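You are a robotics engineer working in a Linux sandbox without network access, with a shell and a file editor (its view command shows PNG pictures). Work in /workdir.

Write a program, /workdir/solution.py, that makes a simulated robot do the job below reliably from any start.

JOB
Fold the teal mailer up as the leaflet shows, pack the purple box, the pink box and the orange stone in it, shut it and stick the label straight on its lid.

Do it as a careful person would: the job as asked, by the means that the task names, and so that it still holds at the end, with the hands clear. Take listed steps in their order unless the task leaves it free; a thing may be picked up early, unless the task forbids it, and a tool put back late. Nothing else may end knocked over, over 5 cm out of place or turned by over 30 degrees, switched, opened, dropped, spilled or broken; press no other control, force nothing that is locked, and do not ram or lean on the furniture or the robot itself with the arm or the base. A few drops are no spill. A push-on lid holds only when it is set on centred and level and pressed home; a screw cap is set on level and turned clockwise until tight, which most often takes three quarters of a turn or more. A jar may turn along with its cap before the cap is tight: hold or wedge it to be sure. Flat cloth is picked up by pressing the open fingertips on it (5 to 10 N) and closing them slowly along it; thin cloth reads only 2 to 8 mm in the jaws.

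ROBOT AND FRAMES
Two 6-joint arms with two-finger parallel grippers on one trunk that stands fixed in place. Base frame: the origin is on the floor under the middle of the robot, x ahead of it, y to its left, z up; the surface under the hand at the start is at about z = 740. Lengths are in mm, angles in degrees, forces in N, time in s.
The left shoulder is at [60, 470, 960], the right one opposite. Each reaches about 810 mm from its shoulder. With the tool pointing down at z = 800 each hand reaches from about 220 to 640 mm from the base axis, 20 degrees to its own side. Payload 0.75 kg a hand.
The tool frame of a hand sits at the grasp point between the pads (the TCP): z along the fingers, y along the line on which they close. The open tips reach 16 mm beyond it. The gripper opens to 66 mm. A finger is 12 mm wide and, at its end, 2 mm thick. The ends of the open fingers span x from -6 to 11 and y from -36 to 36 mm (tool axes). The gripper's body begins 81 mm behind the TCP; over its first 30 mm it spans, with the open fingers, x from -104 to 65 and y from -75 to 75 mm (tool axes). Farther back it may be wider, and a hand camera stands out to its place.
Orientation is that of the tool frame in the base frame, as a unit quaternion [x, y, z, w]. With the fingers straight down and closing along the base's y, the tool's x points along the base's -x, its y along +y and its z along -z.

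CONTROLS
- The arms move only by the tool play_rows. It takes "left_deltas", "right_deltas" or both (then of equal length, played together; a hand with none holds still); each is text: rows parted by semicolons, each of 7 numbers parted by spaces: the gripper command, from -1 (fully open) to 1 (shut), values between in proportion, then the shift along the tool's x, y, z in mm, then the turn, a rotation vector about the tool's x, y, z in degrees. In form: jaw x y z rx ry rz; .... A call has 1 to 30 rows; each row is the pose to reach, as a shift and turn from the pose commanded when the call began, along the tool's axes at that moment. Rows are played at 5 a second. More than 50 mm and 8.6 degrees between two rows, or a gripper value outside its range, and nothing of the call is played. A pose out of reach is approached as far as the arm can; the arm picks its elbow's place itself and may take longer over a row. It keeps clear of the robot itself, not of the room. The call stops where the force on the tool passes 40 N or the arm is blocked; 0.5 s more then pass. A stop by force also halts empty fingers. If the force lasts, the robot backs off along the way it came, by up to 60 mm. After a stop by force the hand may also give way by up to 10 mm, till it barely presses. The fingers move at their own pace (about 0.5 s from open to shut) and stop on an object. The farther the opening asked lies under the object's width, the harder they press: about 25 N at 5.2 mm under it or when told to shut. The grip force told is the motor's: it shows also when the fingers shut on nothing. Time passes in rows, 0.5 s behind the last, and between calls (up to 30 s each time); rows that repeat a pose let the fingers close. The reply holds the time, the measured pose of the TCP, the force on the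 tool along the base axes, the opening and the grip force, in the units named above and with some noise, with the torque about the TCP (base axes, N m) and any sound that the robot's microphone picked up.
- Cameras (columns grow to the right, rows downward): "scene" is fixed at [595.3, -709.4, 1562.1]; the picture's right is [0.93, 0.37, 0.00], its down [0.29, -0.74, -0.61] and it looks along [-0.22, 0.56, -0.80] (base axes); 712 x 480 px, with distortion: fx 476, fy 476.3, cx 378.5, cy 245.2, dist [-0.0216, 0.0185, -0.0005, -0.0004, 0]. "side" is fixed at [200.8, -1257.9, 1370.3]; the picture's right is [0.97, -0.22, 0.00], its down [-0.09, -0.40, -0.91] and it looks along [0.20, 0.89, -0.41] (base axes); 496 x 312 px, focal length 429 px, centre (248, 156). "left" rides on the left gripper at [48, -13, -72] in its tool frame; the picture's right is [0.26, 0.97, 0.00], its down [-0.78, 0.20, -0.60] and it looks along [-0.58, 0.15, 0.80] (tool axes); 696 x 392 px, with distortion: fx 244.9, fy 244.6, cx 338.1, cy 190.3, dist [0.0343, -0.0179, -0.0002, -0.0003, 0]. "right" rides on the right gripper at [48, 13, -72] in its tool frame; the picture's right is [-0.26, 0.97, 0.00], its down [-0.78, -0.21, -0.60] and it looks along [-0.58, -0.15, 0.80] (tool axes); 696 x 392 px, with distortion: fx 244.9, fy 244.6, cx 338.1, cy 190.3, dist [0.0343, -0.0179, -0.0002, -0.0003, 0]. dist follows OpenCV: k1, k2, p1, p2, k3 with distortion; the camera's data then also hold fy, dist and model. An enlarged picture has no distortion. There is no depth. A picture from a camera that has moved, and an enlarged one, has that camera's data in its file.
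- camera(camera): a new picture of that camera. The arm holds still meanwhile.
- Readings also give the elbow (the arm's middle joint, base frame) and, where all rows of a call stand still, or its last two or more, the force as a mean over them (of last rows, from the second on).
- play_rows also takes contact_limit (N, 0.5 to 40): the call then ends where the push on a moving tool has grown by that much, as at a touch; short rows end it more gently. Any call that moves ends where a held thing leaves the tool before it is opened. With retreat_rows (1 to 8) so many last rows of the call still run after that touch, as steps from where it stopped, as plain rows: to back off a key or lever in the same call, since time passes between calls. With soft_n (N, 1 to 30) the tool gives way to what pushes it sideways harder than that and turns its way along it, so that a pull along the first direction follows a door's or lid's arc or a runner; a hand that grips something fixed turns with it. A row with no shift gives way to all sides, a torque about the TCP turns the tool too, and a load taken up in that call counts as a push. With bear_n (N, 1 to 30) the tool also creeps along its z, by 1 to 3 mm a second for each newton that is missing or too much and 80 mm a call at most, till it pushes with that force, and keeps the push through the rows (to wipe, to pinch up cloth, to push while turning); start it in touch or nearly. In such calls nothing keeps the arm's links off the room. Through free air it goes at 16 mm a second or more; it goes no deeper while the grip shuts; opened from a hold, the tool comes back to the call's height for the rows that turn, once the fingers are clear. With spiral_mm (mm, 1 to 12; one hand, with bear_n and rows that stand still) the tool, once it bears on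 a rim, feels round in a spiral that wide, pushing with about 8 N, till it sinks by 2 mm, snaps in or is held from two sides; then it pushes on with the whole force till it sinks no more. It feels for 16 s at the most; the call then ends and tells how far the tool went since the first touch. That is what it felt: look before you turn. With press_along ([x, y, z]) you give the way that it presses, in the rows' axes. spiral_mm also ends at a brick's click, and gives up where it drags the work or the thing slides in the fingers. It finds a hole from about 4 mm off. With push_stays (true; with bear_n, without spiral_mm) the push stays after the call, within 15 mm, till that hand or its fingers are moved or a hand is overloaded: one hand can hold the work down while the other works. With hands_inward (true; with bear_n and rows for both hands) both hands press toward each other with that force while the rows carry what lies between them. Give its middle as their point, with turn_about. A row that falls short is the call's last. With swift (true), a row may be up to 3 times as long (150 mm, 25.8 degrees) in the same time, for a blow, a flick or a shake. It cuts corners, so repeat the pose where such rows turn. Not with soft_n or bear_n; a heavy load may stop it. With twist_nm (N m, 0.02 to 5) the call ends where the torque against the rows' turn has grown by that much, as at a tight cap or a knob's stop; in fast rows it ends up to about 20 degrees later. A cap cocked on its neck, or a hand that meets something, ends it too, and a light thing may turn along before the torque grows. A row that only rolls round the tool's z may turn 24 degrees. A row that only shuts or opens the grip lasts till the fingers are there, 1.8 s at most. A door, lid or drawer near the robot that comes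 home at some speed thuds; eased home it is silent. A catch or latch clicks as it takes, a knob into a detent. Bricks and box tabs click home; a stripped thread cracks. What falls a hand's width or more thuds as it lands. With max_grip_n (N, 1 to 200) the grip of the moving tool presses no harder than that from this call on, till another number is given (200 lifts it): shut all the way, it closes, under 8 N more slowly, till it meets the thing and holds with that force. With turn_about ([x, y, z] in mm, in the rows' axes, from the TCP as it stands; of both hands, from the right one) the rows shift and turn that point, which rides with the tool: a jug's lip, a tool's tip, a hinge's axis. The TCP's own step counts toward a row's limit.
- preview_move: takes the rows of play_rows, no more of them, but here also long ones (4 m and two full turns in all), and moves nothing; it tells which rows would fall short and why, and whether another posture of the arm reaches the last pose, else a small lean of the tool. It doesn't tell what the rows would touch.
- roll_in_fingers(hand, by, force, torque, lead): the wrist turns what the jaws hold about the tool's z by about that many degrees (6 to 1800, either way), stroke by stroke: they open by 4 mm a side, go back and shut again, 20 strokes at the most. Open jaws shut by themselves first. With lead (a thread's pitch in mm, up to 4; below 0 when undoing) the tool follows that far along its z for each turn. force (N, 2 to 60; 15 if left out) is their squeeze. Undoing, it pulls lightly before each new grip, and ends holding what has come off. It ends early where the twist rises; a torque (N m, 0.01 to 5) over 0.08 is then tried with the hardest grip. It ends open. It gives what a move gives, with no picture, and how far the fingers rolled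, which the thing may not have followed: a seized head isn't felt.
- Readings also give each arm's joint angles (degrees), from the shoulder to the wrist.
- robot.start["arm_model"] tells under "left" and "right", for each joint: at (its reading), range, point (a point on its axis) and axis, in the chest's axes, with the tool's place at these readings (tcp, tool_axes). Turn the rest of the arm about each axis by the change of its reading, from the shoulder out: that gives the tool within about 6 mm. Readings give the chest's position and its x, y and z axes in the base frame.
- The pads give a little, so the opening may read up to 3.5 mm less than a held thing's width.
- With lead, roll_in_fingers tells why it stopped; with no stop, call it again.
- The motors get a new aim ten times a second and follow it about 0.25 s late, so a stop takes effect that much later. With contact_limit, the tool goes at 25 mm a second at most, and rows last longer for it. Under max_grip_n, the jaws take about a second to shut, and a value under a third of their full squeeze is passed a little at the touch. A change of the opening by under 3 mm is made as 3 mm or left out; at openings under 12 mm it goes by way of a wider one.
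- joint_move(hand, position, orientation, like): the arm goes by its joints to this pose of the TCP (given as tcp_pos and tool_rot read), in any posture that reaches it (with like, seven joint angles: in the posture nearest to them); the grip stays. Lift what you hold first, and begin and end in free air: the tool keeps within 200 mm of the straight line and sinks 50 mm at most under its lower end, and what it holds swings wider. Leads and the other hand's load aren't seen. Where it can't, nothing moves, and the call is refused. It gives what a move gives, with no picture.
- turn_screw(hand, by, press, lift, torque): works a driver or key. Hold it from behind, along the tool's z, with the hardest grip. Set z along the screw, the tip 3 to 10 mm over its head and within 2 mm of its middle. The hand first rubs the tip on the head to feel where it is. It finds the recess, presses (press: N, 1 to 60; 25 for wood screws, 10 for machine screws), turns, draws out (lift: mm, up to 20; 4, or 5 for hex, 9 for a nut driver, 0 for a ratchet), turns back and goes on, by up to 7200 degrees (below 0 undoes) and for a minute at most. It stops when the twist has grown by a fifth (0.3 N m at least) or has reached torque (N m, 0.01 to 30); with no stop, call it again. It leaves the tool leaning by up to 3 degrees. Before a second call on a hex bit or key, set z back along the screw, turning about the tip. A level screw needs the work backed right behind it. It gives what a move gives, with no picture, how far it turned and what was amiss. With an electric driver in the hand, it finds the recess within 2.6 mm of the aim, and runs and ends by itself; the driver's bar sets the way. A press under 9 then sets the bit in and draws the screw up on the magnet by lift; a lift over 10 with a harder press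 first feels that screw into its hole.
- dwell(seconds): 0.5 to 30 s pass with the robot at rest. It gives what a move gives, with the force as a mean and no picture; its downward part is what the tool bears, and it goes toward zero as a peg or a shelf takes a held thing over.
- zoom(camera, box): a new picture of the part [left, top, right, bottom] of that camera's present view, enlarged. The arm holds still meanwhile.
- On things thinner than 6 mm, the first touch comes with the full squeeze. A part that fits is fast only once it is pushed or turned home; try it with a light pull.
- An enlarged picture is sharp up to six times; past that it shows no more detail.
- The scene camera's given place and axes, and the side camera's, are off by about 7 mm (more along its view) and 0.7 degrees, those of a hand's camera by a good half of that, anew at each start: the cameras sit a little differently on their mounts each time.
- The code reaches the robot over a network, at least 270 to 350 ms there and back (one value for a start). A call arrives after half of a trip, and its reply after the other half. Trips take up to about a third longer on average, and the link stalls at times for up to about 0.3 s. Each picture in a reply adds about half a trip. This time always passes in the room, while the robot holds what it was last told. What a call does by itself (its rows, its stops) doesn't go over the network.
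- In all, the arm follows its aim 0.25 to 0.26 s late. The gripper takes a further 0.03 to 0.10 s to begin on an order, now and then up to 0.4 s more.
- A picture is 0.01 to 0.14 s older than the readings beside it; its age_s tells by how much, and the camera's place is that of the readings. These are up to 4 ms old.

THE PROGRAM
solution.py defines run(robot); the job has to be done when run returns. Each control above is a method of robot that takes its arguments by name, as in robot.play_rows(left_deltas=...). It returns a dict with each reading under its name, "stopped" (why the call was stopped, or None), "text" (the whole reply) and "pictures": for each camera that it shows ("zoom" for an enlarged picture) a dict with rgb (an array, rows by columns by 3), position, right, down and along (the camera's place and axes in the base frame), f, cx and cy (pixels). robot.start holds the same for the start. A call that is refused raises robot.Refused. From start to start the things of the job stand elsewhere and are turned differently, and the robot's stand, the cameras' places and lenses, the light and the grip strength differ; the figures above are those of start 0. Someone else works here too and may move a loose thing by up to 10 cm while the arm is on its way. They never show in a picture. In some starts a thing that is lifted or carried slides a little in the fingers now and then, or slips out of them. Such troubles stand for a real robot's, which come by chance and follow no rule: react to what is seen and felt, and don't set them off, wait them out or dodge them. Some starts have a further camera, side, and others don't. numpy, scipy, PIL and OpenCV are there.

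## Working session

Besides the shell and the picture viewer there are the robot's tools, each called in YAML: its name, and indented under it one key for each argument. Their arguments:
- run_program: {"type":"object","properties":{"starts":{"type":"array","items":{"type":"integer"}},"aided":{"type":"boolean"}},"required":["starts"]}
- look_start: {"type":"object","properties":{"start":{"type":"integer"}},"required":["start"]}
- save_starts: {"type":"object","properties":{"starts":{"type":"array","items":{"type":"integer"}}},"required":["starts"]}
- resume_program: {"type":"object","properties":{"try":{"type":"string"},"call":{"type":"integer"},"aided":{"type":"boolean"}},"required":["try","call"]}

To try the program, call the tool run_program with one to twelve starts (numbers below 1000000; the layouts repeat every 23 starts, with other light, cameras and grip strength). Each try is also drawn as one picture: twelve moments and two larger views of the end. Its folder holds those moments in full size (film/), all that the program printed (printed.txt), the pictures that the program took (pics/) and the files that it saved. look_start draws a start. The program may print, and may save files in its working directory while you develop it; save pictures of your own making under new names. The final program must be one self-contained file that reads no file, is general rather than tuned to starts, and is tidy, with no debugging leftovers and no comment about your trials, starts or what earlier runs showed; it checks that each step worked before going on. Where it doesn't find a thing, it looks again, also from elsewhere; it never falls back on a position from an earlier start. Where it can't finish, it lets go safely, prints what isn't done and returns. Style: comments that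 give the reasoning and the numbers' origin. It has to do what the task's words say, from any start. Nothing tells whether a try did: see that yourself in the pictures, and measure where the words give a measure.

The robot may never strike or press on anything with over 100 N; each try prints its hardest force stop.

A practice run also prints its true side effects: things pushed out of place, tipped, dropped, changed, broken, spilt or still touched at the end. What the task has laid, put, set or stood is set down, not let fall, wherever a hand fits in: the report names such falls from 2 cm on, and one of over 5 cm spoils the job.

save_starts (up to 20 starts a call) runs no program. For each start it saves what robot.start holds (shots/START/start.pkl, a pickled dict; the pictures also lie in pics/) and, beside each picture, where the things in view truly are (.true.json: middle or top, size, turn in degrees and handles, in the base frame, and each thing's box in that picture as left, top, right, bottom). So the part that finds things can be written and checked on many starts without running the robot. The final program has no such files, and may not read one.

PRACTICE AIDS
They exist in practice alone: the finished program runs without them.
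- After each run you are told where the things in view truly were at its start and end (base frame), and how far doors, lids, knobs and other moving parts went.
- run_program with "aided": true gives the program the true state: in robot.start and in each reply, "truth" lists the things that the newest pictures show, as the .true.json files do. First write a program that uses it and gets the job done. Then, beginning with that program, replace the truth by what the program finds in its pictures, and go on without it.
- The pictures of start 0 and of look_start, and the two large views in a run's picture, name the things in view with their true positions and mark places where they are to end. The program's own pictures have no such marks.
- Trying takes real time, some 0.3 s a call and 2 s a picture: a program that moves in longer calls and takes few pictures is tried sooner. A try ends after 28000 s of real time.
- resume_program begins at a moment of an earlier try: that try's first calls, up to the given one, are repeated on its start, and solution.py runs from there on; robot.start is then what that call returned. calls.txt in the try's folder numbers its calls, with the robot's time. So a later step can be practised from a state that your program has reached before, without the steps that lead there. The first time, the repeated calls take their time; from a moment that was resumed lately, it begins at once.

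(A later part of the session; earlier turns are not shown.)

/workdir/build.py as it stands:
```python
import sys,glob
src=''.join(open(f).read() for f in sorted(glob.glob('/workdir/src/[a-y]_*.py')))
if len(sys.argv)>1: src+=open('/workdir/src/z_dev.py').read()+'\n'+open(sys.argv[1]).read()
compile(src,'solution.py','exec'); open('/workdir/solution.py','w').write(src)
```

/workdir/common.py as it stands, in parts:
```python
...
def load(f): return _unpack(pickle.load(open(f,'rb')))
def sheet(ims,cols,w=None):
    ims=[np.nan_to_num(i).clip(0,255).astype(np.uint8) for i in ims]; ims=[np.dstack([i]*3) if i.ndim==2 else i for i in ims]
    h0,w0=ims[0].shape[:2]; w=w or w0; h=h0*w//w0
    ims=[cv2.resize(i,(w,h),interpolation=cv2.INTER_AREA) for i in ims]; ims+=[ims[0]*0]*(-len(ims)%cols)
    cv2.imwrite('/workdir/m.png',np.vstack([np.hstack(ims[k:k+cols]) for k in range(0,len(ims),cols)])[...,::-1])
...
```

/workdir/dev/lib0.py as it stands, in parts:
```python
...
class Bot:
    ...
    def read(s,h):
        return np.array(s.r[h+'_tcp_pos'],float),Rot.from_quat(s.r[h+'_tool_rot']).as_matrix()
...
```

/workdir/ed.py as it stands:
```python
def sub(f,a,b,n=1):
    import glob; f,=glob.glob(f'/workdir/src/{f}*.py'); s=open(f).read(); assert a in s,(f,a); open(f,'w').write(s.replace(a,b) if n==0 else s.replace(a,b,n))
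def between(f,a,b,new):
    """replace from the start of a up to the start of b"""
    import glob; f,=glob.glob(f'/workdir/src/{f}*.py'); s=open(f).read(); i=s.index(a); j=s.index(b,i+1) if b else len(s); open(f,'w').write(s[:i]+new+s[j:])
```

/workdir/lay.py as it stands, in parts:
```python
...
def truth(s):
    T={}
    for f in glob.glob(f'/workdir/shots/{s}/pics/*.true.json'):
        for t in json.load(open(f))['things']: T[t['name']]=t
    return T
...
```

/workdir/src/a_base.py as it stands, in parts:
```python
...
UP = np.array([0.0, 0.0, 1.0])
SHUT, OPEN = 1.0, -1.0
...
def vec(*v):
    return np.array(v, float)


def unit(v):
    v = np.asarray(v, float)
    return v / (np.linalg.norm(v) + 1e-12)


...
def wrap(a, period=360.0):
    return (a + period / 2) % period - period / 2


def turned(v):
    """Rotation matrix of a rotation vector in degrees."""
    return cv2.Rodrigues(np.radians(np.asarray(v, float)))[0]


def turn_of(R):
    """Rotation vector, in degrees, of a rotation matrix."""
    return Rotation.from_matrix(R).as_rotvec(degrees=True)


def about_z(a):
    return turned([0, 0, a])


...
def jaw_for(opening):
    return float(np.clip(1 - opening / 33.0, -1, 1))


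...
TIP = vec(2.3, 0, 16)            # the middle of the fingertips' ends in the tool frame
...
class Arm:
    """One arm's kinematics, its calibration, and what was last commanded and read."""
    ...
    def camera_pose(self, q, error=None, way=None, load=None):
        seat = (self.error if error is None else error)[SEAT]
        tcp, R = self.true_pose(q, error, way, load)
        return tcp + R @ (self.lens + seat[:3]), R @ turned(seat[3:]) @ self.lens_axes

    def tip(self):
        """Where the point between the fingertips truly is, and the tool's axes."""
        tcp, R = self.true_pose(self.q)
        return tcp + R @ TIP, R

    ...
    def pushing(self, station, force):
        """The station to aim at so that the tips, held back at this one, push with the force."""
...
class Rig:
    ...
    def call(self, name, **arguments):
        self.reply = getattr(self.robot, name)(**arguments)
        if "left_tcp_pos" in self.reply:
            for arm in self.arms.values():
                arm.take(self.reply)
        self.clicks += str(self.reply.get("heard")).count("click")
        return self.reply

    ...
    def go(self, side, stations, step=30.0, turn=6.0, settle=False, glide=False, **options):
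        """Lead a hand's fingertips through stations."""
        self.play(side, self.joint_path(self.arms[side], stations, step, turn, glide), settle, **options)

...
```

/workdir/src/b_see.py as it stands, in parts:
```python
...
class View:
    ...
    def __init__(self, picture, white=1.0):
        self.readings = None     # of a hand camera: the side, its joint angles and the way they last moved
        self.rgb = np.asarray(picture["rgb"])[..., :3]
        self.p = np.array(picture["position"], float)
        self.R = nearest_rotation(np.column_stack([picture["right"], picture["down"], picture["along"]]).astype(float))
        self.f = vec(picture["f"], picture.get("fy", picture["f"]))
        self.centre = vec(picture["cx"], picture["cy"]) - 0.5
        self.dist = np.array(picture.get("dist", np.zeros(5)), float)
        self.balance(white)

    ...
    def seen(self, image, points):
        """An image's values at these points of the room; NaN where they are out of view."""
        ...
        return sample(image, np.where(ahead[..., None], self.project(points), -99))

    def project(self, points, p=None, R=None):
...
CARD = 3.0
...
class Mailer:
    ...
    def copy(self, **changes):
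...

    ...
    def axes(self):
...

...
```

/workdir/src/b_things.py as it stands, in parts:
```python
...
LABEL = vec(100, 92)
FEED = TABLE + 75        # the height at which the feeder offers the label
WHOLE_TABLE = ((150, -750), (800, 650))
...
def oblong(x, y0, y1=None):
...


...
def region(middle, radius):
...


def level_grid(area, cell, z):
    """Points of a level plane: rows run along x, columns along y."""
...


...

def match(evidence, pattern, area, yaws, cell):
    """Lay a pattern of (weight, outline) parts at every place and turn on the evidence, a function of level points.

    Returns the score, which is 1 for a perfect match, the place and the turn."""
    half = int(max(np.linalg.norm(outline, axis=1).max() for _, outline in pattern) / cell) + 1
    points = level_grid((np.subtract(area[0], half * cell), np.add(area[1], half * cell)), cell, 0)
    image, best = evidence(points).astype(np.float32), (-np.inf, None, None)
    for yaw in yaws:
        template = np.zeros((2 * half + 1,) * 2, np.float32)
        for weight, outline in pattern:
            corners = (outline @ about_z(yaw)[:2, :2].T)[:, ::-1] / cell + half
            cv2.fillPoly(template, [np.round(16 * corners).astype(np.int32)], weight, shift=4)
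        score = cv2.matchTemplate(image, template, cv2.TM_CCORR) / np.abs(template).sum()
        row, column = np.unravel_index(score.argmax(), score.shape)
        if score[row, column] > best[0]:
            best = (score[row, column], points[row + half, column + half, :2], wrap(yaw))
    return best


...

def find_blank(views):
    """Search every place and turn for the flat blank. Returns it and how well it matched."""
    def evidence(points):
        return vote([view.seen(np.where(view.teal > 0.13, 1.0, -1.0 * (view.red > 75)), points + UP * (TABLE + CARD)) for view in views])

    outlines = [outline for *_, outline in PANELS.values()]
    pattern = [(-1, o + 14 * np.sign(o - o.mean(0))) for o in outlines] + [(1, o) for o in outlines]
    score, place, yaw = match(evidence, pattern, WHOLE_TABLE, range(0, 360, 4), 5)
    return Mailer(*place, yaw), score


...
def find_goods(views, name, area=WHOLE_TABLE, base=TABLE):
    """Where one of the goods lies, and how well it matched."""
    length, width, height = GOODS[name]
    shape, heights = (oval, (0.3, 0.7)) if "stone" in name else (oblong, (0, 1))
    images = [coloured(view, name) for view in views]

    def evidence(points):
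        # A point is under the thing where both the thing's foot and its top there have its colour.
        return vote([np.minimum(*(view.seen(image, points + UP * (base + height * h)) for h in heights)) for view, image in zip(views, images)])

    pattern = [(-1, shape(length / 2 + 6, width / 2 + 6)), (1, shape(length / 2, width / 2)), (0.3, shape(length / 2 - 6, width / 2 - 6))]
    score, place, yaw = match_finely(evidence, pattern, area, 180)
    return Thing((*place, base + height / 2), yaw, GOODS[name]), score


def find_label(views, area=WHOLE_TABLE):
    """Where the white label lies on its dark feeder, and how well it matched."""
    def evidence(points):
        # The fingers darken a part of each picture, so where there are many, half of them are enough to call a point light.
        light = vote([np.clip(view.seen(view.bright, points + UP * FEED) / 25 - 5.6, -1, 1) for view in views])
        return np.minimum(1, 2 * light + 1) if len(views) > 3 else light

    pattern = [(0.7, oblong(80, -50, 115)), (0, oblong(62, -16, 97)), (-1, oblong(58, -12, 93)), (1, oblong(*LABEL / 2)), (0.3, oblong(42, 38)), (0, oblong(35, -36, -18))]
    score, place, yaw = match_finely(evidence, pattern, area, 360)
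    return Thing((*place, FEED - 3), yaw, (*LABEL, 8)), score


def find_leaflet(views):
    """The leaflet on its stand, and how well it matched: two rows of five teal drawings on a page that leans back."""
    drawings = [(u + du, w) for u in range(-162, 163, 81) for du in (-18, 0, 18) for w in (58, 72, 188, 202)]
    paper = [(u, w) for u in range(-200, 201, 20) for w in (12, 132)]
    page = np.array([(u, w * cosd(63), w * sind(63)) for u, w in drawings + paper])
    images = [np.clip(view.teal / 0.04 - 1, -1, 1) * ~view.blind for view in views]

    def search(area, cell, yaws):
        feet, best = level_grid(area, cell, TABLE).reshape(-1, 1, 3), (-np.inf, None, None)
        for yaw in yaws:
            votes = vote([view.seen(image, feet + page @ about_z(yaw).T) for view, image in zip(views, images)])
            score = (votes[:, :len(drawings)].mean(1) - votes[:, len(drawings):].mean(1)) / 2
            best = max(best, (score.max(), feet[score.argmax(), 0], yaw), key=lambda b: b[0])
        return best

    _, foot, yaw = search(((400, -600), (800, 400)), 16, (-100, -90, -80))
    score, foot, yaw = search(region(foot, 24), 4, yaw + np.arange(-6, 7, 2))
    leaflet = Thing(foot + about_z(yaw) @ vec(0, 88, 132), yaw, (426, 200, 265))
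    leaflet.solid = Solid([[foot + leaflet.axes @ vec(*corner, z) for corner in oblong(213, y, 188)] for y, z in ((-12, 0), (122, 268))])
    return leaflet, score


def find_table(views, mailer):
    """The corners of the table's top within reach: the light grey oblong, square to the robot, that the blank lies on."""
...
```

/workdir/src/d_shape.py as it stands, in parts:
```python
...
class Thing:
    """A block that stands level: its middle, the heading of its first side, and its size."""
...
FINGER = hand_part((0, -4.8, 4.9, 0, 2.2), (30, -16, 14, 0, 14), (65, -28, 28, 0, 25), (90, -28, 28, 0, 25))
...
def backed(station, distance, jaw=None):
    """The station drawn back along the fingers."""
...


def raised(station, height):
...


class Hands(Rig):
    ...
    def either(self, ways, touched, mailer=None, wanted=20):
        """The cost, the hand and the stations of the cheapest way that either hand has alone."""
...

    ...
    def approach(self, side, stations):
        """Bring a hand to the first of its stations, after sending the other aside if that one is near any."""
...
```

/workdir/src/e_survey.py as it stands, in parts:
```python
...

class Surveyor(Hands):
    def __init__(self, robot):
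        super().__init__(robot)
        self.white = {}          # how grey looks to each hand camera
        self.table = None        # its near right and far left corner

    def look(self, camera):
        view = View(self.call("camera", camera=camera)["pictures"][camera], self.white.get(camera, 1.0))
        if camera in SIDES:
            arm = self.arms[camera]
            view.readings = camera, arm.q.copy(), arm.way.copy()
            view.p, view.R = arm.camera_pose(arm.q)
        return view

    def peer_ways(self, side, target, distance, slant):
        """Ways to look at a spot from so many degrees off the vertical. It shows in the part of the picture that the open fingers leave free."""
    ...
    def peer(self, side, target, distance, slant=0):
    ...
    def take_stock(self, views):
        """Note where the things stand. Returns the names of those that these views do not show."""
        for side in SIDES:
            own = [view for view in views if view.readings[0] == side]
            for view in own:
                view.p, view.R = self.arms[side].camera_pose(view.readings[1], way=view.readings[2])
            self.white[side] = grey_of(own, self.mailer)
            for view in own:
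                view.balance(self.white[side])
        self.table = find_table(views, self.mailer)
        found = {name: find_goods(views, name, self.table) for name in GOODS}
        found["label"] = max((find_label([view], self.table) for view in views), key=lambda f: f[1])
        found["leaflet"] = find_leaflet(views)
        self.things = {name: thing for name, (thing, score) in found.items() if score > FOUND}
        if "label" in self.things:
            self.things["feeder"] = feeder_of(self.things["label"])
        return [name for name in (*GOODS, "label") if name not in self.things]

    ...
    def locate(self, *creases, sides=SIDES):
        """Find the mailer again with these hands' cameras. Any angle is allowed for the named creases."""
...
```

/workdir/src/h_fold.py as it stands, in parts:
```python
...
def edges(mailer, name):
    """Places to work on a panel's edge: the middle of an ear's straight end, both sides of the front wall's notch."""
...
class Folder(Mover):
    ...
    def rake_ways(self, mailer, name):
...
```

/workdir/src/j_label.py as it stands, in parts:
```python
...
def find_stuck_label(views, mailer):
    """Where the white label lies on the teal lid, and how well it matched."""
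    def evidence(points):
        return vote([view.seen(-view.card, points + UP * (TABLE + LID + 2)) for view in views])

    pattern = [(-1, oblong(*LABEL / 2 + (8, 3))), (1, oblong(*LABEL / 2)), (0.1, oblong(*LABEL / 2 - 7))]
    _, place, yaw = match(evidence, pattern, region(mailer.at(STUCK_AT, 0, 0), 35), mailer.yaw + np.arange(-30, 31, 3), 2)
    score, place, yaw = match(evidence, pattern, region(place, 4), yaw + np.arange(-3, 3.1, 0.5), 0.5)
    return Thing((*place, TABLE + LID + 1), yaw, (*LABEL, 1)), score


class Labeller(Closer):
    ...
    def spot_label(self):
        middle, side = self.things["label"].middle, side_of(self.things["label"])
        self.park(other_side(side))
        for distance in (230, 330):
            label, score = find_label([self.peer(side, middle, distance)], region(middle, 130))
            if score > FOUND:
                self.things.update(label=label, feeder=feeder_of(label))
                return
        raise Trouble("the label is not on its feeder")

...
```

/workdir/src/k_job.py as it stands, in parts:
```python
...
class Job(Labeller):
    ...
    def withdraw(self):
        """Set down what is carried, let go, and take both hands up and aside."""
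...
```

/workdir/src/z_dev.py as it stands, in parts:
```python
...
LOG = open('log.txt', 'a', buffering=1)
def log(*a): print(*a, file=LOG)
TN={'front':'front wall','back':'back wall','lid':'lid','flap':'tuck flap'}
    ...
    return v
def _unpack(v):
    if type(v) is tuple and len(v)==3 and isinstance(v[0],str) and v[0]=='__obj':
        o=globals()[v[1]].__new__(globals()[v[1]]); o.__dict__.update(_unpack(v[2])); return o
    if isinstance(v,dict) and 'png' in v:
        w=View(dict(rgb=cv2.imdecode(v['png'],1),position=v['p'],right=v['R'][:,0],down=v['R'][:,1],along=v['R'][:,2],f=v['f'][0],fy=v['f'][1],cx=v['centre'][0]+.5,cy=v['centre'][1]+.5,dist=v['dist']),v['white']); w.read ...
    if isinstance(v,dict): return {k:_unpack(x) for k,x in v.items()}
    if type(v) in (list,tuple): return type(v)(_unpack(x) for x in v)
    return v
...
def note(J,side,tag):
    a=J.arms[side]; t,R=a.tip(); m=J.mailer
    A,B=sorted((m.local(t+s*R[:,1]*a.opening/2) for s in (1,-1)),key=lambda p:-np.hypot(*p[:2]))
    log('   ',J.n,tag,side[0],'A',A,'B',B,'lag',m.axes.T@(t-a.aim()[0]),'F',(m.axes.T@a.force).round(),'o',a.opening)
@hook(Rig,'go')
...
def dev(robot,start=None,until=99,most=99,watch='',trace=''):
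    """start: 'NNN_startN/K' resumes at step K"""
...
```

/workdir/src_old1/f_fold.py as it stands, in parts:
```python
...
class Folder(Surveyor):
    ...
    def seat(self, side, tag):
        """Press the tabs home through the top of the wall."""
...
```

```bash
cd /workdir && cat > /tmp/e.py <<'EOF'
from ed import *
sub('z_',"'o',a.opening)","'o',a.opening,J.reply.get(side+'_gripper_force'))")
# fingers' mask and label match by parts
sub('b_see','''        self.readings = None     # of a hand camera: the side, its joint angles and the way they last moved
''','''        self.readings = None     # of a hand camera: the side, its joint angles and the way they last moved
        self.fingers = False     # and where its own fingers may show
''')
sub('e_','''            view.p, view.R = arm.camera_pose(arm.q)
        return view
''','''            view.p, view.R = arm.camera_pose(arm.q)
            view.fingers = finger_mask(arm, view)
        return view
''')
sub('e_','''class Surveyor(Hands):''','''def finger_mask(arm, view):
    """Where a hand's fingers may show in its picture, with 12 pixels to spare for the camera's seat."""
    mask, finger = np.zeros(view.card.shape, np.uint8), FINGER.points + (0, arm.opening / 2, 0)
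    for s in (1, -1):
        pixels = view.project(finger * (1, s, 1) + TIP, arm.lens, arm.lens_axes)
        cv2.fillConvexPoly(mask, cv2.convexHull(np.clip(pixels, -3000, 3000).astype(np.int32)), 1)
    return cv2.dilate(mask, np.ones((25, 25), np.uint8)) > 0


class Surveyor(Hands):''')
sub('z_',"w.readings=v['readings']; return w","w.readings=v['readings']; w.fingers=w.readings and finger_mask(Arm(w.readings[0],START0()),w); return w")
sub('z_',"def _unpack(v):","def START0(): return dict(pickle.load(open('/workdir/shots/22/start.pkl','rb')))\ndef _unpack(v):")
between('b_things','def match(','def find_blank','''def match(evidence, patterns, area, yaws, cell):
    """Lay patterns of (weight, outline) parts at every place and turn on the evidence, a function of level points.

    Returns the score of the pattern that fits worst, which is 1 for a perfect match, the place and the turn."""
    half = int(max(np.linalg.norm(outline, axis=1).max() for pattern in patterns for _, outline in pattern) / cell) + 1
    points = level_grid((np.subtract(area[0], half * cell), np.add(area[1], half * cell)), cell, 0)
    image, best = evidence(points).astype(np.float32), (-np.inf, None, None)
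    for yaw in yaws:
        scores = []
        for pattern in patterns:
            template = np.zeros((2 * half + 1,) * 2, np.float32)
            for weight, outline in pattern:
                corners = (outline @ about_z(yaw)[:2, :2].T)[:, ::-1] / cell + half
                cv2.fillPoly(template, [np.round(16 * corners).astype(np.int32)], weight, shift=4)
            scores.append(cv2.matchTemplate(image, template, cv2.TM_CCORR) / np.abs(template).sum())
        score = np.min(scores, 0)
        row, column = np.unravel_index(score.argmax(), score.shape)
        if score[row, column] > best[0]:
            best = (score[row, column], points[row + half, column + half, :2], wrap(yaw))
    return best


def match_finely(evidence, patterns, area, period):
    """Search with all patterns, then settle the place with the first."""
    score, place, yaw = match(evidence, patterns, area, range(0, period, 6), 4)
    return score, *match(evidence, patterns[:1], region(place, 7), yaw + np.arange(-8, 8.1, 0.5), 0.7)[1:]


''')
sub('b_things','match(evidence, pattern, WHOLE_TABLE','match(evidence, [pattern], WHOLE_TABLE')
sub('b_things','match_finely(evidence, pattern, area, 180)','match_finely(evidence, [pattern], area, 180)')
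sub('j_','match(evidence, pattern,','match(evidence, [pattern],',0)
between('b_things','def find_label','def find_leaflet','''def find_label(view, area):
    """Where the white label lies on its dark feeder, and how well it matched."""
    light = np.where(view.fingers, 0, np.clip(view.bright / 25 - 5.6, -1, 1))

    def evidence(points):
        return np.nan_to_num(view.seen(light, points + UP * FEED))

    # The feeder shows 10 mm wide on both sides of the label and 50 mm behind it. The print darkens the label's middle.
    white = [(1, oblong(*LABEL / 2)), (0.3, oblong(42, 38)), (0, oblong(35, -36, -18))]
    rims = [[(-1, oblong(3, -5, 90) + (s * 55, 0))] for s in (1, -1)]
    score, place, yaw = match_finely(evidence, [[(-1, oblong(58, -12, 70))] + white, white, [(-1, oblong(50, 52, 85))]] + rims, area, 360)
    return Thing((*place, FEED - 3), yaw, (*LABEL, 8)), score


''')
sub('e_','find_label([view], self.table)','find_label(view, self.table)')
sub('j_','find_label([self.peer(side, middle, distance)], region','find_label(self.peer(side, middle, distance), region')
EOF
PYTHONPATH=. python3 /tmp/e.py
cat > x.py <<'EOF'
def trial(J,side,name,stations,P,N1,N2,rises,tilt=7):
    self=J; arm, edge = self.arms[side], edges(self.mailer, name)[0]
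    _, start, *closing, end = stations
    swing = turn_of(end[1] @ closing[3][1].T)
    self.approach(side, stations); seq=[]
    self.go(side, [raised(start, 7), start, arm.pushing(start, -3 * UP)], step=5, free=False)
    def st():
        t,R=arm.tip(); o=np.sign(R[:,1]@edge.out)*R[:,1]*arm.opening/2
        return f"{arm.opening:.1f}/{self.reply[side+'_gripper_force']:.0f}/{-2*o[2]:.1f}"
    seq.append(st())
    for station in closing:
        self.go(side, [arm.pushing(station, -P * UP - 2.5 * edge.out)] * 2, free=False, max_grip_n=N1); seq.append(st())
        if arm.opening > 33 * (1 - station[2]) + 0.8 and self.reply[side + "_gripper_force"] > 0.7*N1: break
    F=arm.force[2]
    hinge = edge.crease + edge.out * (4.5 + min(edge.length - arm.opening, 0)) + UP * CARD
    turns = [turned(unit(swing) * a) for a in np.r_[2, tilt]]
    path = [(hinge + Q @ (station[0] - hinge), Q @ station[1], jaw_for(arm.opening - 9)) for Q in turns]
    self.go(side, [arm.pushing(s, -P * UP) for s in path], turn=8, free=False, max_grip_n=N2); seq.append('| '+st())
    J.call('camera',camera='scene'); t=J.truth.get(TN[name],{})
    log(name,side,P,N1,N2,'F',round(F),*seq,'ANGLE',t.get('now') if t.get('n')==J.n else None)
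    leave = [arm.pushing(s[:2] + (OPEN,), -2 * UP) for s in path[-1:]]
    self.go(side, leave + [raised(backed(path[-1], 0, OPEN), h) for h in (6, 50)], turn=8, free=False, max_grip_n=200)
    J.locate(sides=[side])
def run(robot):
    J=dev(robot,until=1)
    global LOG
    for name in ('front','back ear L','back ear R'):
        for P,N1,N2 in ((12,10,6),(18,10,6),(18,10,10),(24,10,10),(18,6,10),(24,14,14)):
            c,side,stations=J.either(J.rake_ways(J.mailer,name),[],J.mailer)
            if stations is None: break
            try: trial(J,side,name,stations,P,N1,N2,None)
            except Trouble as e: log('trouble',e); J.withdraw()
EOF
python3 build.py x.py
```

```text
(no output)
```

run_program:
  starts: [1,2,15]
  aided: true

```text
start 1: the program ran to its end; ended at 562 s after 253 calls; force stops 0; side effects: none; picture: runs/084_start1/film.png
truly, at the start (base frame, mm): teal mailer middle [351.0, 30.0, 741.0], turned -58.0 degrees; purple box middle [395.0, 362.0, 748.0], turned -48.0 degrees; teal mailer inside top [354.0, 32.0, 743.0], turned -58.0 degrees; pink box middle [281.0, -380.0, 748.0], turned -35.0 degrees; orange stone middle [314.0, -218.0, 749.0], turned 92.0 degrees; label middle [472.0, -249.0, 815.0], turned -108.0 degrees; teal mailer left outer wall middle [287.0, 135.0, 741.0], turned to -0.0 degrees (shut 90.0, open 0.0); teal mailer left back ear middle [360.0, 168.0, 741.0], turned to 0.0 degrees (shut 90.0, open 0.0); teal mailer back wall middle [421.0, 73.0, 741.0], turned to -0.0 degrees (shut 90.0, open 0.0); teal mailer left wall top middle [270.0, 162.0, 741.0], turned to 0.0 degrees (shut 90.0, open 0.0); teal mailer left front ear middle [224.0, 84.0, 741.0], turned to -0.0 degrees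 (shut 90.0, open 0.0); teal mailer left inner wall middle [253.0, 189.0, 741.0], turned to 0.0 degrees (shut 90.0, open 0.0); teal mailer front wall middle [282.0, -12.0, 741.0], turned to -0.0 degrees (shut 90.0, open 0.0); teal mailer left lid wing middle [435.0, 203.0, 741.0], turned to 0.0 degrees (shut 90.0, open 0.0); teal mailer lid middle [489.0, 115.0, 741.0], turned to -0.0 degrees (shut 90.0, open 0.0); label feeder middle [507.0, -260.0, 777.0], turned -108.0 degrees
truly, at the end (base frame, mm): teal mailer middle [383.0, 19.0, 742.0], turned -63.0 degrees; purple box middle [395.0, 362.0, 748.0], turned -48.0 degrees; teal mailer inside top [387.0, 21.0, 743.0], turned -63.0 degrees; pink box middle [281.0, -380.0, 748.0], turned -35.0 degrees; orange stone middle [314.0, -218.0, 749.0], turned 92.0 degrees; label middle [472.0, -249.0, 815.0], turned -108.0 degrees; teal mailer left inner wall middle [300.0, 186.0, 742.0], turned to 0.0 degrees (shut 90.0, open 0.0); teal mailer left wall top middle [314.0, 158.0, 742.0], turned to 0.0 degrees (shut 90.0, open 0.0); teal mailer left outer wall middle [328.0, 129.0, 742.0], turned to 0.0 degrees (shut 90.0, open 0.0); teal mailer left front ear middle [261.0, 85.0, 742.0], turned to 0.0 degrees (shut 90.0, open 0.0); teal mailer right front ear middle [362.0, -117.0, 742.0], turned to 0.0 degrees (shut 90.0, open 0.0); teal mailer front wall middle [310.0, -17.0, 742.0], turned to 0.2 degrees (shut 90.0, open 0.0); teal mailer left back ear middle [404.0, 156.0, 742.0], turned to 0.1 degrees (shut 90.0, open 0.0); teal mailer right outer wall middle [438.0, -90.0, 742.0], turned to 0.0 degrees (shut 90.0, open 0.0); teal mailer right wall top middle [452.0, -119.0, 742.0], turned to -0.0 degrees (shut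 90.0, open 0.0); teal mailer right inner wall middle [467.0, -148.0, 742.0], turned to 0.0 degrees (shut 90.0, open 0.0)
truly, parts that move: teal mailer left outer wall turns from 90 (shut) to 0 (open) degrees: -0 at the start, -0 to 0.1 on the way, 0 at the end; teal mailer left back ear turns from 90 (shut) to 0 (open) degrees: 0 at the start, 0 to 8.9 on the way, 0.1 at the end; teal mailer back wall turns from 90 (shut) to 0 (open) degrees: -0 at the start, -0 to -0 on the way, -0 at the end; teal mailer left wall top turns from 90 (shut) to 0 (open) degrees: 0 at the start, 0 to 0 on the way, 0 at the end; teal mailer left front ear turns from 90 (shut) to 0 (open) degrees: -0 at the start, -0 to -0 on the way, 0 at the end; teal mailer left inner wall turns from 90 (shut) to 0 (open) degrees: 0 at the start, 0 to 0 on the way, 0 at the end; teal mailer front wall turns from 90 (shut) to 0 (open) degrees: -0 at the start, -0 to 6.8 on the way, 0.2 at the end; teal mailer left lid wing turns from 90 (shut) to 0 (open) degrees: 0 at the start, 0 to 0.1 on the way, 0.1 at the end

start 2: the program ran to its end; ended at 438 s after 199 calls; force stops 1, the hardest at 45 N; side effects: none; picture: runs/084_start2/film.png
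truly, at the start (base frame, mm): teal mailer middle [399.0, 59.0, 741.0], turned -20.0 degrees; purple box middle [297.0, 378.0, 748.0], turned 162.0 degrees; teal mailer inside top [400.0, 63.0, 743.0], turned -20.0 degrees; pink box middle [260.0, -95.0, 748.0], turned 17.0 degrees; orange stone middle [294.0, -320.0, 749.0], turned 62.0 degrees; label middle [442.0, -296.0, 815.0], turned -88.0 degrees; teal mailer left outer wall middle [284.0, 102.0, 741.0], turned to -0.0 degrees (shut 90.0, open 0.0); teal mailer left back ear middle [320.0, 174.0, 741.0], turned to 0.0 degrees (shut 90.0, open 0.0); teal mailer left wall top middle [253.0, 113.0, 741.0], turned to 0.0 degrees (shut 90.0, open 0.0); teal mailer back wall middle [427.0, 136.0, 741.0], turned to -0.0 degrees (shut 90.0, open 0.0); teal mailer left front ear middle [265.0, 23.0, 741.0], turned to -0.0 degrees (shut 90.0, open 0.0); teal mailer left inner wall middle [224.0, 124.0, 741.0], turned to 0.0 degrees (shut 90.0, open 0.0); teal mailer front wall middle [371.0, -17.0, 741.0], turned to -0.0 degrees (shut 90.0, open 0.0); teal mailer left lid wing middle [358.0, 247.0, 741.0], turned to 0.0 degrees (shut 90.0, open 0.0); teal mailer lid middle [454.0, 211.0, 741.0], turned to -0.0 degrees (shut 90.0, open 0.0); teal mailer right front ear middle [477.0, -55.0, 741.0], turned to -0.0 degrees (shut 90.0, open 0.0)
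truly, at the end (base frame, mm): teal mailer middle [423.0, 52.0, 742.0], turned -20.0 degrees; purple box middle [297.0, 378.0, 748.0], turned 162.0 degrees; teal mailer inside top [424.0, 55.0, 743.0], turned -20.0 degrees; pink box middle [260.0, -95.0, 748.0], turned 17.0 degrees; orange stone middle [294.0, -320.0, 749.0], turned 62.0 degrees; label middle [442.0, -296.0, 815.0], turned -88.0 degrees; teal mailer left lid wing middle [383.0, 239.0, 742.0], turned to 0.2 degrees (shut 90.0, open 0.0); label feeder middle [479.0, -294.0, 777.0], turned -88.0 degrees; teal mailer left back ear middle [345.0, 166.0, 742.0], turned to 0.0 degrees (shut 90.0, open 0.0); teal mailer tuck flap middle [506.0, 274.0, 742.0], turned to 0.0 degrees (shut 90.0, open 0.0); teal mailer lid middle [479.0, 203.0, 742.0], turned to 0.0 degrees (shut 90.0, open 0.0); teal mailer left inner wall middle [248.0, 117.0, 742.0], turned to -0.0 degrees (shut 90.0, open 0.0); teal mailer left wall top middle [278.0, 106.0, 742.0], turned to 0.0 degrees (shut 90.0, open 0.0); teal mailer left outer wall middle [308.0, 94.0, 742.0], turned to 0.0 degrees (shut 90.0, open 0.0); teal mailer back wall middle [451.0, 128.0, 741.0], turned to 0.0 degrees (shut 90.0, open 0.0); mailer leaflet middle [667.0, -278.0, 873.0], turned -90.0 degrees
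truly, parts that move: teal mailer left outer wall turns from 90 (shut) to 0 (open) degrees: -0 at the start, -0 to -0 on the way, 0 at the end; teal mailer left back ear turns from 90 (shut) to 0 (open) degrees: 0 at the start, 0 to 8.8 on the way, 0 at the end; teal mailer left wall top turns from 90 (shut) to 0 (open) degrees: 0 at the start, 0 to 0 on the way, 0 at the end; teal mailer back wall turns from 90 (shut) to 0 (open) degrees: -0 at the start, -0 to -0 on the way, 0 at the end; teal mailer left front ear turns from 90 (shut) to 0 (open) degrees: -0 at the start, -0 to 0.1 on the way, 0.1 at the end; teal mailer left inner wall turns from 90 (shut) to 0 (open) degrees: 0 at the start, 0 to 0 on the way, -0 at the end; teal mailer front wall turns from 90 (shut) to 0 (open) degrees: -0 at the start, -0 to 7.2 on the way, 0 at the end; teal mailer left lid wing turns from 90 (shut) to 0 (open) degrees: 0 at the start, 0 to 0.2 on the way, 0.2 at the end

start 15: the program ran to its end; ended at 437 s after 188 calls; force stops 0; side effects: none; picture: runs/084_start15/film.png
truly, at the start (base frame, mm): teal mailer middle [362.0, 59.0, 741.0], turned -66.0 degrees; purple box middle [357.0, 342.0, 748.0], turned 98.0 degrees; teal mailer inside top [366.0, 61.0, 743.0], turned -66.0 degrees; pink box middle [302.0, -375.0, 748.0], turned -5.0 degrees; orange stone middle [325.0, -241.0, 749.0], turned -36.0 degrees; label middle [490.0, -303.0, 815.0], turned -64.0 degrees; teal mailer left outer wall middle [312.0, 171.0, 741.0], turned to -0.0 degrees (shut 90.0, open 0.0); teal mailer left front ear middle [243.0, 129.0, 741.0], turned to -0.0 degrees (shut 90.0, open 0.0); teal mailer front wall middle [289.0, 26.0, 741.0], turned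 to -0.0 degrees (shut 90.0, open 0.0); teal mailer left wall top middle [299.0, 201.0, 741.0], turned to 0.0 degrees (shut 90.0, open 0.0); teal mailer left back ear middle [389.0, 195.0, 741.0], turned to 0.0 degrees (shut 90.0, open 0.0); teal mailer back wall middle [437.0, 93.0, 741.0], turned to -0.0 degrees (shut 90.0, open 0.0); teal mailer left inner wall middle [286.0, 229.0, 741.0], turned to 0.0 degrees (shut 90.0, open 0.0); label feeder middle [524.0, -287.0, 777.0], turned -64.0 degrees; teal mailer left lid wing middle [467.0, 220.0, 741.0], turned to 0.0 degrees (shut 90.0, open 0.0); teal mailer lid middle [510.0, 126.0, 741.0], turned to -0.0 degrees (shut 90.0, open 0.0)
truly, at the end (base frame, mm): teal mailer middle [371.0, 61.0, 742.0], turned -67.0 degrees; purple box middle [357.0, 342.0, 748.0], turned 98.0 degrees; teal mailer inside top [374.0, 62.0, 743.0], turned -67.0 degrees; pink box middle [302.0, -375.0, 748.0], turned -5.0 degrees; orange stone middle [325.0, -241.0, 749.0], turned -36.0 degrees; label middle [490.0, -303.0, 815.0], turned -64.0 degrees; teal mailer left wall top middle [311.0, 203.0, 742.0], turned to -0.0 degrees (shut 90.0, open 0.0); teal mailer left inner wall middle [298.0, 233.0, 742.0], turned to -0.0 degrees (shut 90.0, open 0.0); teal mailer left front ear middle [253.0, 134.0, 742.0], turned to 0.0 degrees (shut 90.0, open 0.0); teal mailer left outer wall middle [323.0, 174.0, 742.0], turned to 0.0 degrees (shut 90.0, open 0.0); teal mailer right front ear middle [340.0, -74.0, 742.0], turned to 0.0 degrees (shut 90.0, open 0.0); teal mailer front wall middle [296.0, 29.0, 742.0], turned to 0.0 degrees (shut 90.0, open 0.0); teal mailer left back ear middle [401.0, 196.0, 742.0], turned to 0.0 degrees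 (shut 90.0, open 0.0); teal mailer right outer wall middle [418.0, -52.0, 742.0], turned to 0.0 degrees (shut 90.0, open 0.0); teal mailer right wall top middle [431.0, -82.0, 742.0], turned to -0.0 degrees (shut 90.0, open 0.0); teal mailer right inner wall middle [443.0, -112.0, 742.0], turned to 0.0 degrees (shut 90.0, open 0.0)
truly, parts that move: teal mailer left outer wall turns from 90 (shut) to 0 (open) degrees: -0 at the start, -0 to 0.1 on the way, 0 at the end; teal mailer left front ear turns from 90 (shut) to 0 (open) degrees: -0 at the start, -0 to -0 on the way, 0 at the end; teal mailer front wall turns from 90 (shut) to 0 (open) degrees: -0 at the start, -0 to 6.7 on the way, 0 at the end; teal mailer left wall top turns from 90 (shut) to 0 (open) degrees: 0 at the start, 0 to 0 on the way, -0 at the end; teal mailer left back ear turns from 90 (shut) to 0 (open) degrees: 0 at the start, 0 to 9.7 on the way, 0 at the end; teal mailer back wall turns from 90 (shut) to 0 (open) degrees: -0 at the start, -0 to -0 on the way, 0 at the end; teal mailer left inner wall turns from 90 (shut) to 0 (open) degrees: 0 at the start, 0 to 0 on the way, -0 at the end; teal mailer left lid wing turns from 90 (shut) to 0 (open) degrees: 0 at the start, 0 to 0.1 on the way, 0.1 at the end
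```

```bash
cd /workdir && for d in runs/084_*; do echo $d; grep -v " loc " $d/log.txt | cut -c1-230; done
```

```text
runs/084_start1
STEP 0 @0 finding the things t=0 cpu=0
    20 stock (340,25,-60) e(-11.0,-5.0,-2.0) [ 218. -491.  800.  445.] [] oran[-13.  -9.] pink[-14.  -9.] purp[-2. -4.] labe[-12.  -2.] leaf[ 696. -251.]
    50 stock (353,34,-58) e(2.1,4.3,0.4) [ 234. -490.  800.  450.] [] oran[ 5. -0.] pink[ 6. -3.] purp[-2.  4.] labe[5. 1.] leaf[ 712. -235.]
END 1 @50
front left 12 10 6 F 12 65.9/0/3.7 63.4/2/3.5 60.1/1/3.0 57.2/3/2.7 55.1/5/2.7 54.9/9/2.7 | 47.8/0/-3.9 ANGLE 0.0
front left 18 10 6 F 21 65.8/0/3.7 63.1/1/3.2 60.5/1/2.7 58.5/5/2.7 56.2/7/2.4 | 55.6/6/-3.6 ANGLE 6.6
front left 18 10 10 F 20 65.7/0/3.8 62.9/0/3.4 60.2/0/3.0 57.3/3/2.6 55.9/7/2.5 55.8/10/2.5 | 55.6/10/-3.7 ANGLE 6.6
front left 24 10 10 F 26 65.7/0/3.5 63.1/2/3.0 60.5/1/2.7 59.1/7/2.6 58.5/8/2.8 | 58.1/10/-4.0 ANGLE 6.8
front left 18 6 10 F 21 65.9/0/3.6 63.4/2/2.7 61.5/3/2.7 60.8/6/2.7 | 56.8/6/-4.1 ANGLE 0.0
front left 24 14 14 F 28 66.0/0/3.4 63.2/1/2.8 61.9/7/2.7 60.1/10/2.6 | 56.2/12/-3.6 ANGLE 5.2
back ear L left 12 10 6 F 1 66.0/0/3.6 62.7/0/3.2 60.5/1/3.0 57.5/2/2.6 54.1/2/2.4 50.6/2/2.1 47.1/2/2.0 | 45.0/6/-3.6 ANGLE 8.2
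back ear L left 18 10 6 F 7 66.0/0/3.6 63.3/1/3.1 61.0/4/3.0 58.8/4/2.9 54.9/4/2.5 51.7/4/2.0 49.1/6/1.9 | 47.8/7/-3.9 ANGLE 8.4
back ear L left 18 10 10 F 5 65.9/0/3.1 63.1/0/3.0 60.5/2/3.0 58.1/6/2.6 55.8/5/2.5 52.1/5/2.1 49.1/3/1.8 | 47.1/9/-3.9 ANGLE 8.4
back ear L left 24 10 10 F 8 66.0/0/3.2 63.4/2/3.0 60.8/4/3.0 59.0/5/2.8 55.5/6/2.6 52.3/5/2.1 49.4/6/1.9 | 47.5/9/-3.8 ANGLE 8.4
back ear L left 18 6 10 F 4 66.0/0/3.1 63.1/0/3.0 60.8/3/3.0 59.5/5/2.7 | 56.4/9/-4.3 ANGLE 8.9
back ear L left 24 14 14 F 10 66.0/0/3.1 63.4/0/3.0 60.7/4/3.0 59.1/8/2.8 55.6/7/2.5 53.2/8/2.3 50.1/7/2.2 | 46.9/12/-3.6 ANGLE 8.3
back ear R right 12 10 6 F 15 66.0/0/2.7 62.9/0/2.5 61.4/4/2.5 58.8/5/2.2 58.6/10/2.3 | 58.5/5/-4.5 ANGLE 8.5
back ear R right 18 10 6 F 21 66.0/0/3.0 64.0/3/2.4 61.4/4/2.4 60.2/10/2.3 | 60.1/5/-3.7 ANGLE 7.4
back ear R right 18 10 10 F 22 66.0/0/2.9 63.4/1/2.4 61.2/4/2.4 60.8/10/2.2 | 60.7/9/-4.0 ANGLE 8.1
back ear R right 24 10 10 F 27 66.0/0/2.8 63.4/1/2.5 61.1/3/2.3 60.5/10/2.2 | 60.2/9/-3.4 ANGLE 7.3
back ear R right 18 6 10 F 18 66.0/0/2.9 63.6/2/2.6 60.5/3/2.3 60.1/6/2.3 | 59.5/9/-3.9 ANGLE 8.2
back ear R right 24 14 14 F 27 66.0/0/3.0 63.2/0/2.5 61.4/5/2.3 59.9/10/2.3 58.6/12/2.3 | 58.0/14/-2.9 ANGLE 6.5
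runs/084_start15
STEP 0 @0 finding the things t=0 cpu=0
    20 stock (370,30,-64) e(8.0,-29.0,2.0) [ 258. -522.  800.  430.] ['purple box'] oran[ -2. -33.] pink[ -8. -38.] labe[ -6. -24.] leaf[ 704. -310.]
    50 stock (365,64,-65) e(2.8,4.8,1.1) [ 238. -488.  800.  460.] [] oran[6. 1.] pink[ 7. -1.] purp[-1.  8.] labe[6. 3.] leaf[ 716. -268.]
END 1 @50
front left 12 10 6 F 13 66.0/0/3.4 63.4/1/3.4 60.1/1/2.8 58.0/3/2.6 55.6/9/2.6 | 46.8/0/-3.9 ANGLE -0.0
front left 18 10 6 F 20 65.5/0/3.4 62.9/1/3.0 60.3/1/2.7 57.7/2/2.5 55.9/8/2.4 | 51.0/0/-3.9 ANGLE 0.4
front left 18 10 10 F 20 66.0/0/3.4 63.2/1/3.3 60.6/1/2.7 58.0/6/2.6 58.0/10/2.6 | 57.7/9/-3.7 ANGLE 6.6
front left 24 10 10 F 29 65.8/0/3.3 62.9/1/2.7 61.4/4/2.7 59.0/10/2.7 | 58.8/9/-3.5 ANGLE 6.7
front left 18 6 10 F 17 65.8/0/3.1 63.2/1/2.9 60.6/1/2.8 57.2/2/2.5 55.9/13/2.4 | 55.9/10/-3.9 ANGLE 6.7
front left 24 14 14 F 28 65.5/0/3.2 62.9/1/2.9 60.3/2/2.6 58.8/8/2.7 58.8/13/2.7 | 50.2/0/-3.5 ANGLE 0.0
back ear L left 12 10 6 F 13 66.0/0/3.4 63.2/0/3.0 62.9/9/3.0 | 59.3/5/-4.7 ANGLE 9.3
back ear L left 18 10 6 F 17 66.0/0/3.4 62.9/0/3.1 62.4/8/3.0 | 61.9/7/-4.7 ANGLE 9.6
back ear L left 18 10 10 F 20 66.0/0/3.1 63.4/2/3.0 63.2/9/3.0 | 62.9/8/-4.5 ANGLE 9.1
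back ear L left 24 10 10 F 21 66.0/0/3.1 63.2/0/3.1 62.9/10/3.1 | 62.4/9/-4.3 ANGLE 9.0
back ear L left 18 6 10 F 21 66.0/0/3.2 62.9/0/2.9 62.4/7/2.9 | 62.1/8/-4.8 ANGLE 9.7
back ear L left 24 14 14 F 9 66.0/0/3.1 62.9/0/2.9 62.4/7/3.1 58.2/7/2.3 55.4/8/2.1 52.0/7/1.6 48.6/6/1.6 | 46.5/12/-3.9 ANGLE 8.5
back ear R right 12 10 6 F 4 66.0/0/3.0 63.2/0/2.9 60.6/2/2.4 58.0/5/2.3 55.1/6/2.4 50.4/4/2.3 48.1/3/2.0 | 44.2/6/-3.5 ANGLE 7.4
runs/084_start2
STEP 0 @0 finding the things t=0 cpu=1
    20 stock (380,30,-20) e(-19.0,-29.0,0.0) [ 182. -514.  800.  426.] ['pink box'] oran[-22. -27.] purp[-12. -13.] labe[-176.  672.] leaf[ 644. -292.]
    50 stock (403,64,-19) e(3.7,5.1,0.6) [ 194. -492.  800.  456.] [] oran[5. 1.] pink[5. 2.] purp[0. 4.] labe[-165.  698.] leaf[ 668. -268.]
END 1 @50
front left 12 10 6 F 15 66.1/0/3.3 63.1/0/3.3 60.0/0/3.0 57.4/1/3.0 54.3/1/2.9 54.0/8/2.9 | 53.2/6/-3.7 ANGLE 6.9
front left 18 10 6 F 19 66.1/0/3.3 63.5/1/3.3 59.7/0/3.0 56.6/0/3.0 54.7/4/2.9 53.2/13/2.9 | 53.2/7/-3.8 ANGLE 7.2
front left 18 10 10 F 20 66.1/0/3.6 63.1/0/3.5 59.7/0/3.1 57.4/1/2.9 54.7/5/2.8 54.3/9/2.9 | 54.3/9/-3.8 ANGLE 7.1
front left 24 10 10 F 29 66.1/0/3.2 62.7/0/3.1 60.0/0/3.0 57.0/0/2.9 54.7/5/3.0 54.7/10/2.8 | 54.3/9/-3.5 ANGLE 6.9
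front left 18 6 10 F 21 65.4/0/3.3 61.6/0/3.1 58.9/1/2.9 55.9/4/2.7 55.5/6/2.7 | 55.5/9/-3.7 ANGLE 6.8
front left 24 14 14 F 26 66.1/0/3.5 63.1/0/3.4 60.0/0/3.2 57.0/3/2.9 55.5/9/2.8 53.2/11/3.0 | 53.2/12/-3.2 ANGLE 6.6
back ear L left 12 10 6 F 3 66.1/0/3.2 63.1/0/3.0 60.0/0/3.0 57.4/1/2.7 54.7/1/2.4 50.2/2/2.2 47.9/2/2.0 | 44.8/7/-3.7 ANGLE 6.9
back ear L left 18 10 6 F 4 65.7/0/3.0 62.7/0/3.1 60.0/2/2.7 57.4/4/2.8 54.0/5/2.3 50.9/4/2.0 47.1/4/1.8 | 44.5/5/-3.7 ANGLE 8.4
back ear L left 18 10 10 F 6 66.1/0/3.1 63.1/1/3.0 60.4/1/2.9 57.8/5/2.7 55.1/4/2.4 52.1/4/2.2 48.6/5/1.9 | 46.7/8/-3.8 ANGLE 8.2
back ear L left 24 10 10 F 10 65.7/0/2.9 62.7/0/3.1 61.2/4/3.0 57.8/4/2.6 57.4/8/2.6 | 55.9/9/-4.4 ANGLE 8.8
back ear L left 18 6 10 F 7 65.7/0/2.9 63.1/0/3.0 60.0/2/3.0 57.8/4/2.7 55.1/7/2.4 | 52.4/9/-4.0 ANGLE 8.5
back ear L left 24 14 14 F 9 65.4/0/3.1 65.4/0/3.1 60.4/2/3.0 58.1/5/2.8 56.2/7/2.3 52.1/8/2.0 50.5/8/2.3 | 47.5/12/-3.8 ANGLE 8.4
  ! 193 stopped in row 2 (left hand): the force on the tool passed its limit at 45 N (the readings are from after the stop); the commanded pose is now the measured one None 
trouble the left arm stopped short: stopped in row 2 (left hand): the force on the tool passed its limit at 45 N (the readings are from after the stop); the commanded pose is now the measured one
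  TROUBLE 195 the left arm stopped short: stopped in row 2 (left hand): the force on the tool passed its limit at 45 N (the readings are from after the stop); the commanded pose is now the measured one ['run', 'trial', 'go', 'play
```

```bash
cd /workdir && cat > t1.py <<'EOF'
exec(open('common.py').read())
ims=[]
for f in sys.argv[1:]:
  D=load(f); V=D['views']; t=D['truth']['label']; tab=find_table(V,D['mailer']); out=[]
  for v in V:
    th,sc=find_label(v,tab); e=np.linalg.norm((th.middle-t['centre'])[:2])
    out.append(f"{'T' if e<30 else 'f'}{sc:.2f}")
    im=v.rgb.copy(); im[v.fingers]=im[v.fingers]//2+np.uint8([60,0,0])
    for T_,c in ((th,(255,0,0)),(Thing(t['centre'],t['yaw'],(100,92,1)),(0,255,0))):
        pts=np.c_[oblong(50,46),np.zeros(4)]@T_.axes.T+vec(*T_.middle[:2],FEED)
        cv2.polylines(im,[np.round(v.project(pts)).clip(-2000,2000).astype(np.int32)],True,c,1)
    ims.append(im)
  print(f,*out)
sheet(ims[-8:],3,560)
EOF
python3 t1.py runs/084_start1/v/0050_stock.pkl runs/084_start15/v/0050_stock.pkl runs/084_start2/v/0050_stock.pkl
```

```text
runs/084_start1/v/0050_stock.pkl f0.59 f0.33 f0.45 f0.44 f0.44 T0.66 T0.62 f0.56
runs/084_start15/v/0050_stock.pkl f0.59 f0.33 f0.48 f0.35 f0.35 T0.68 f0.49 f0.52
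runs/084_start2/v/0050_stock.pkl f0.55 f0.29 f0.39 f0.51 f0.43 T0.55 f0.41 f0.38
```

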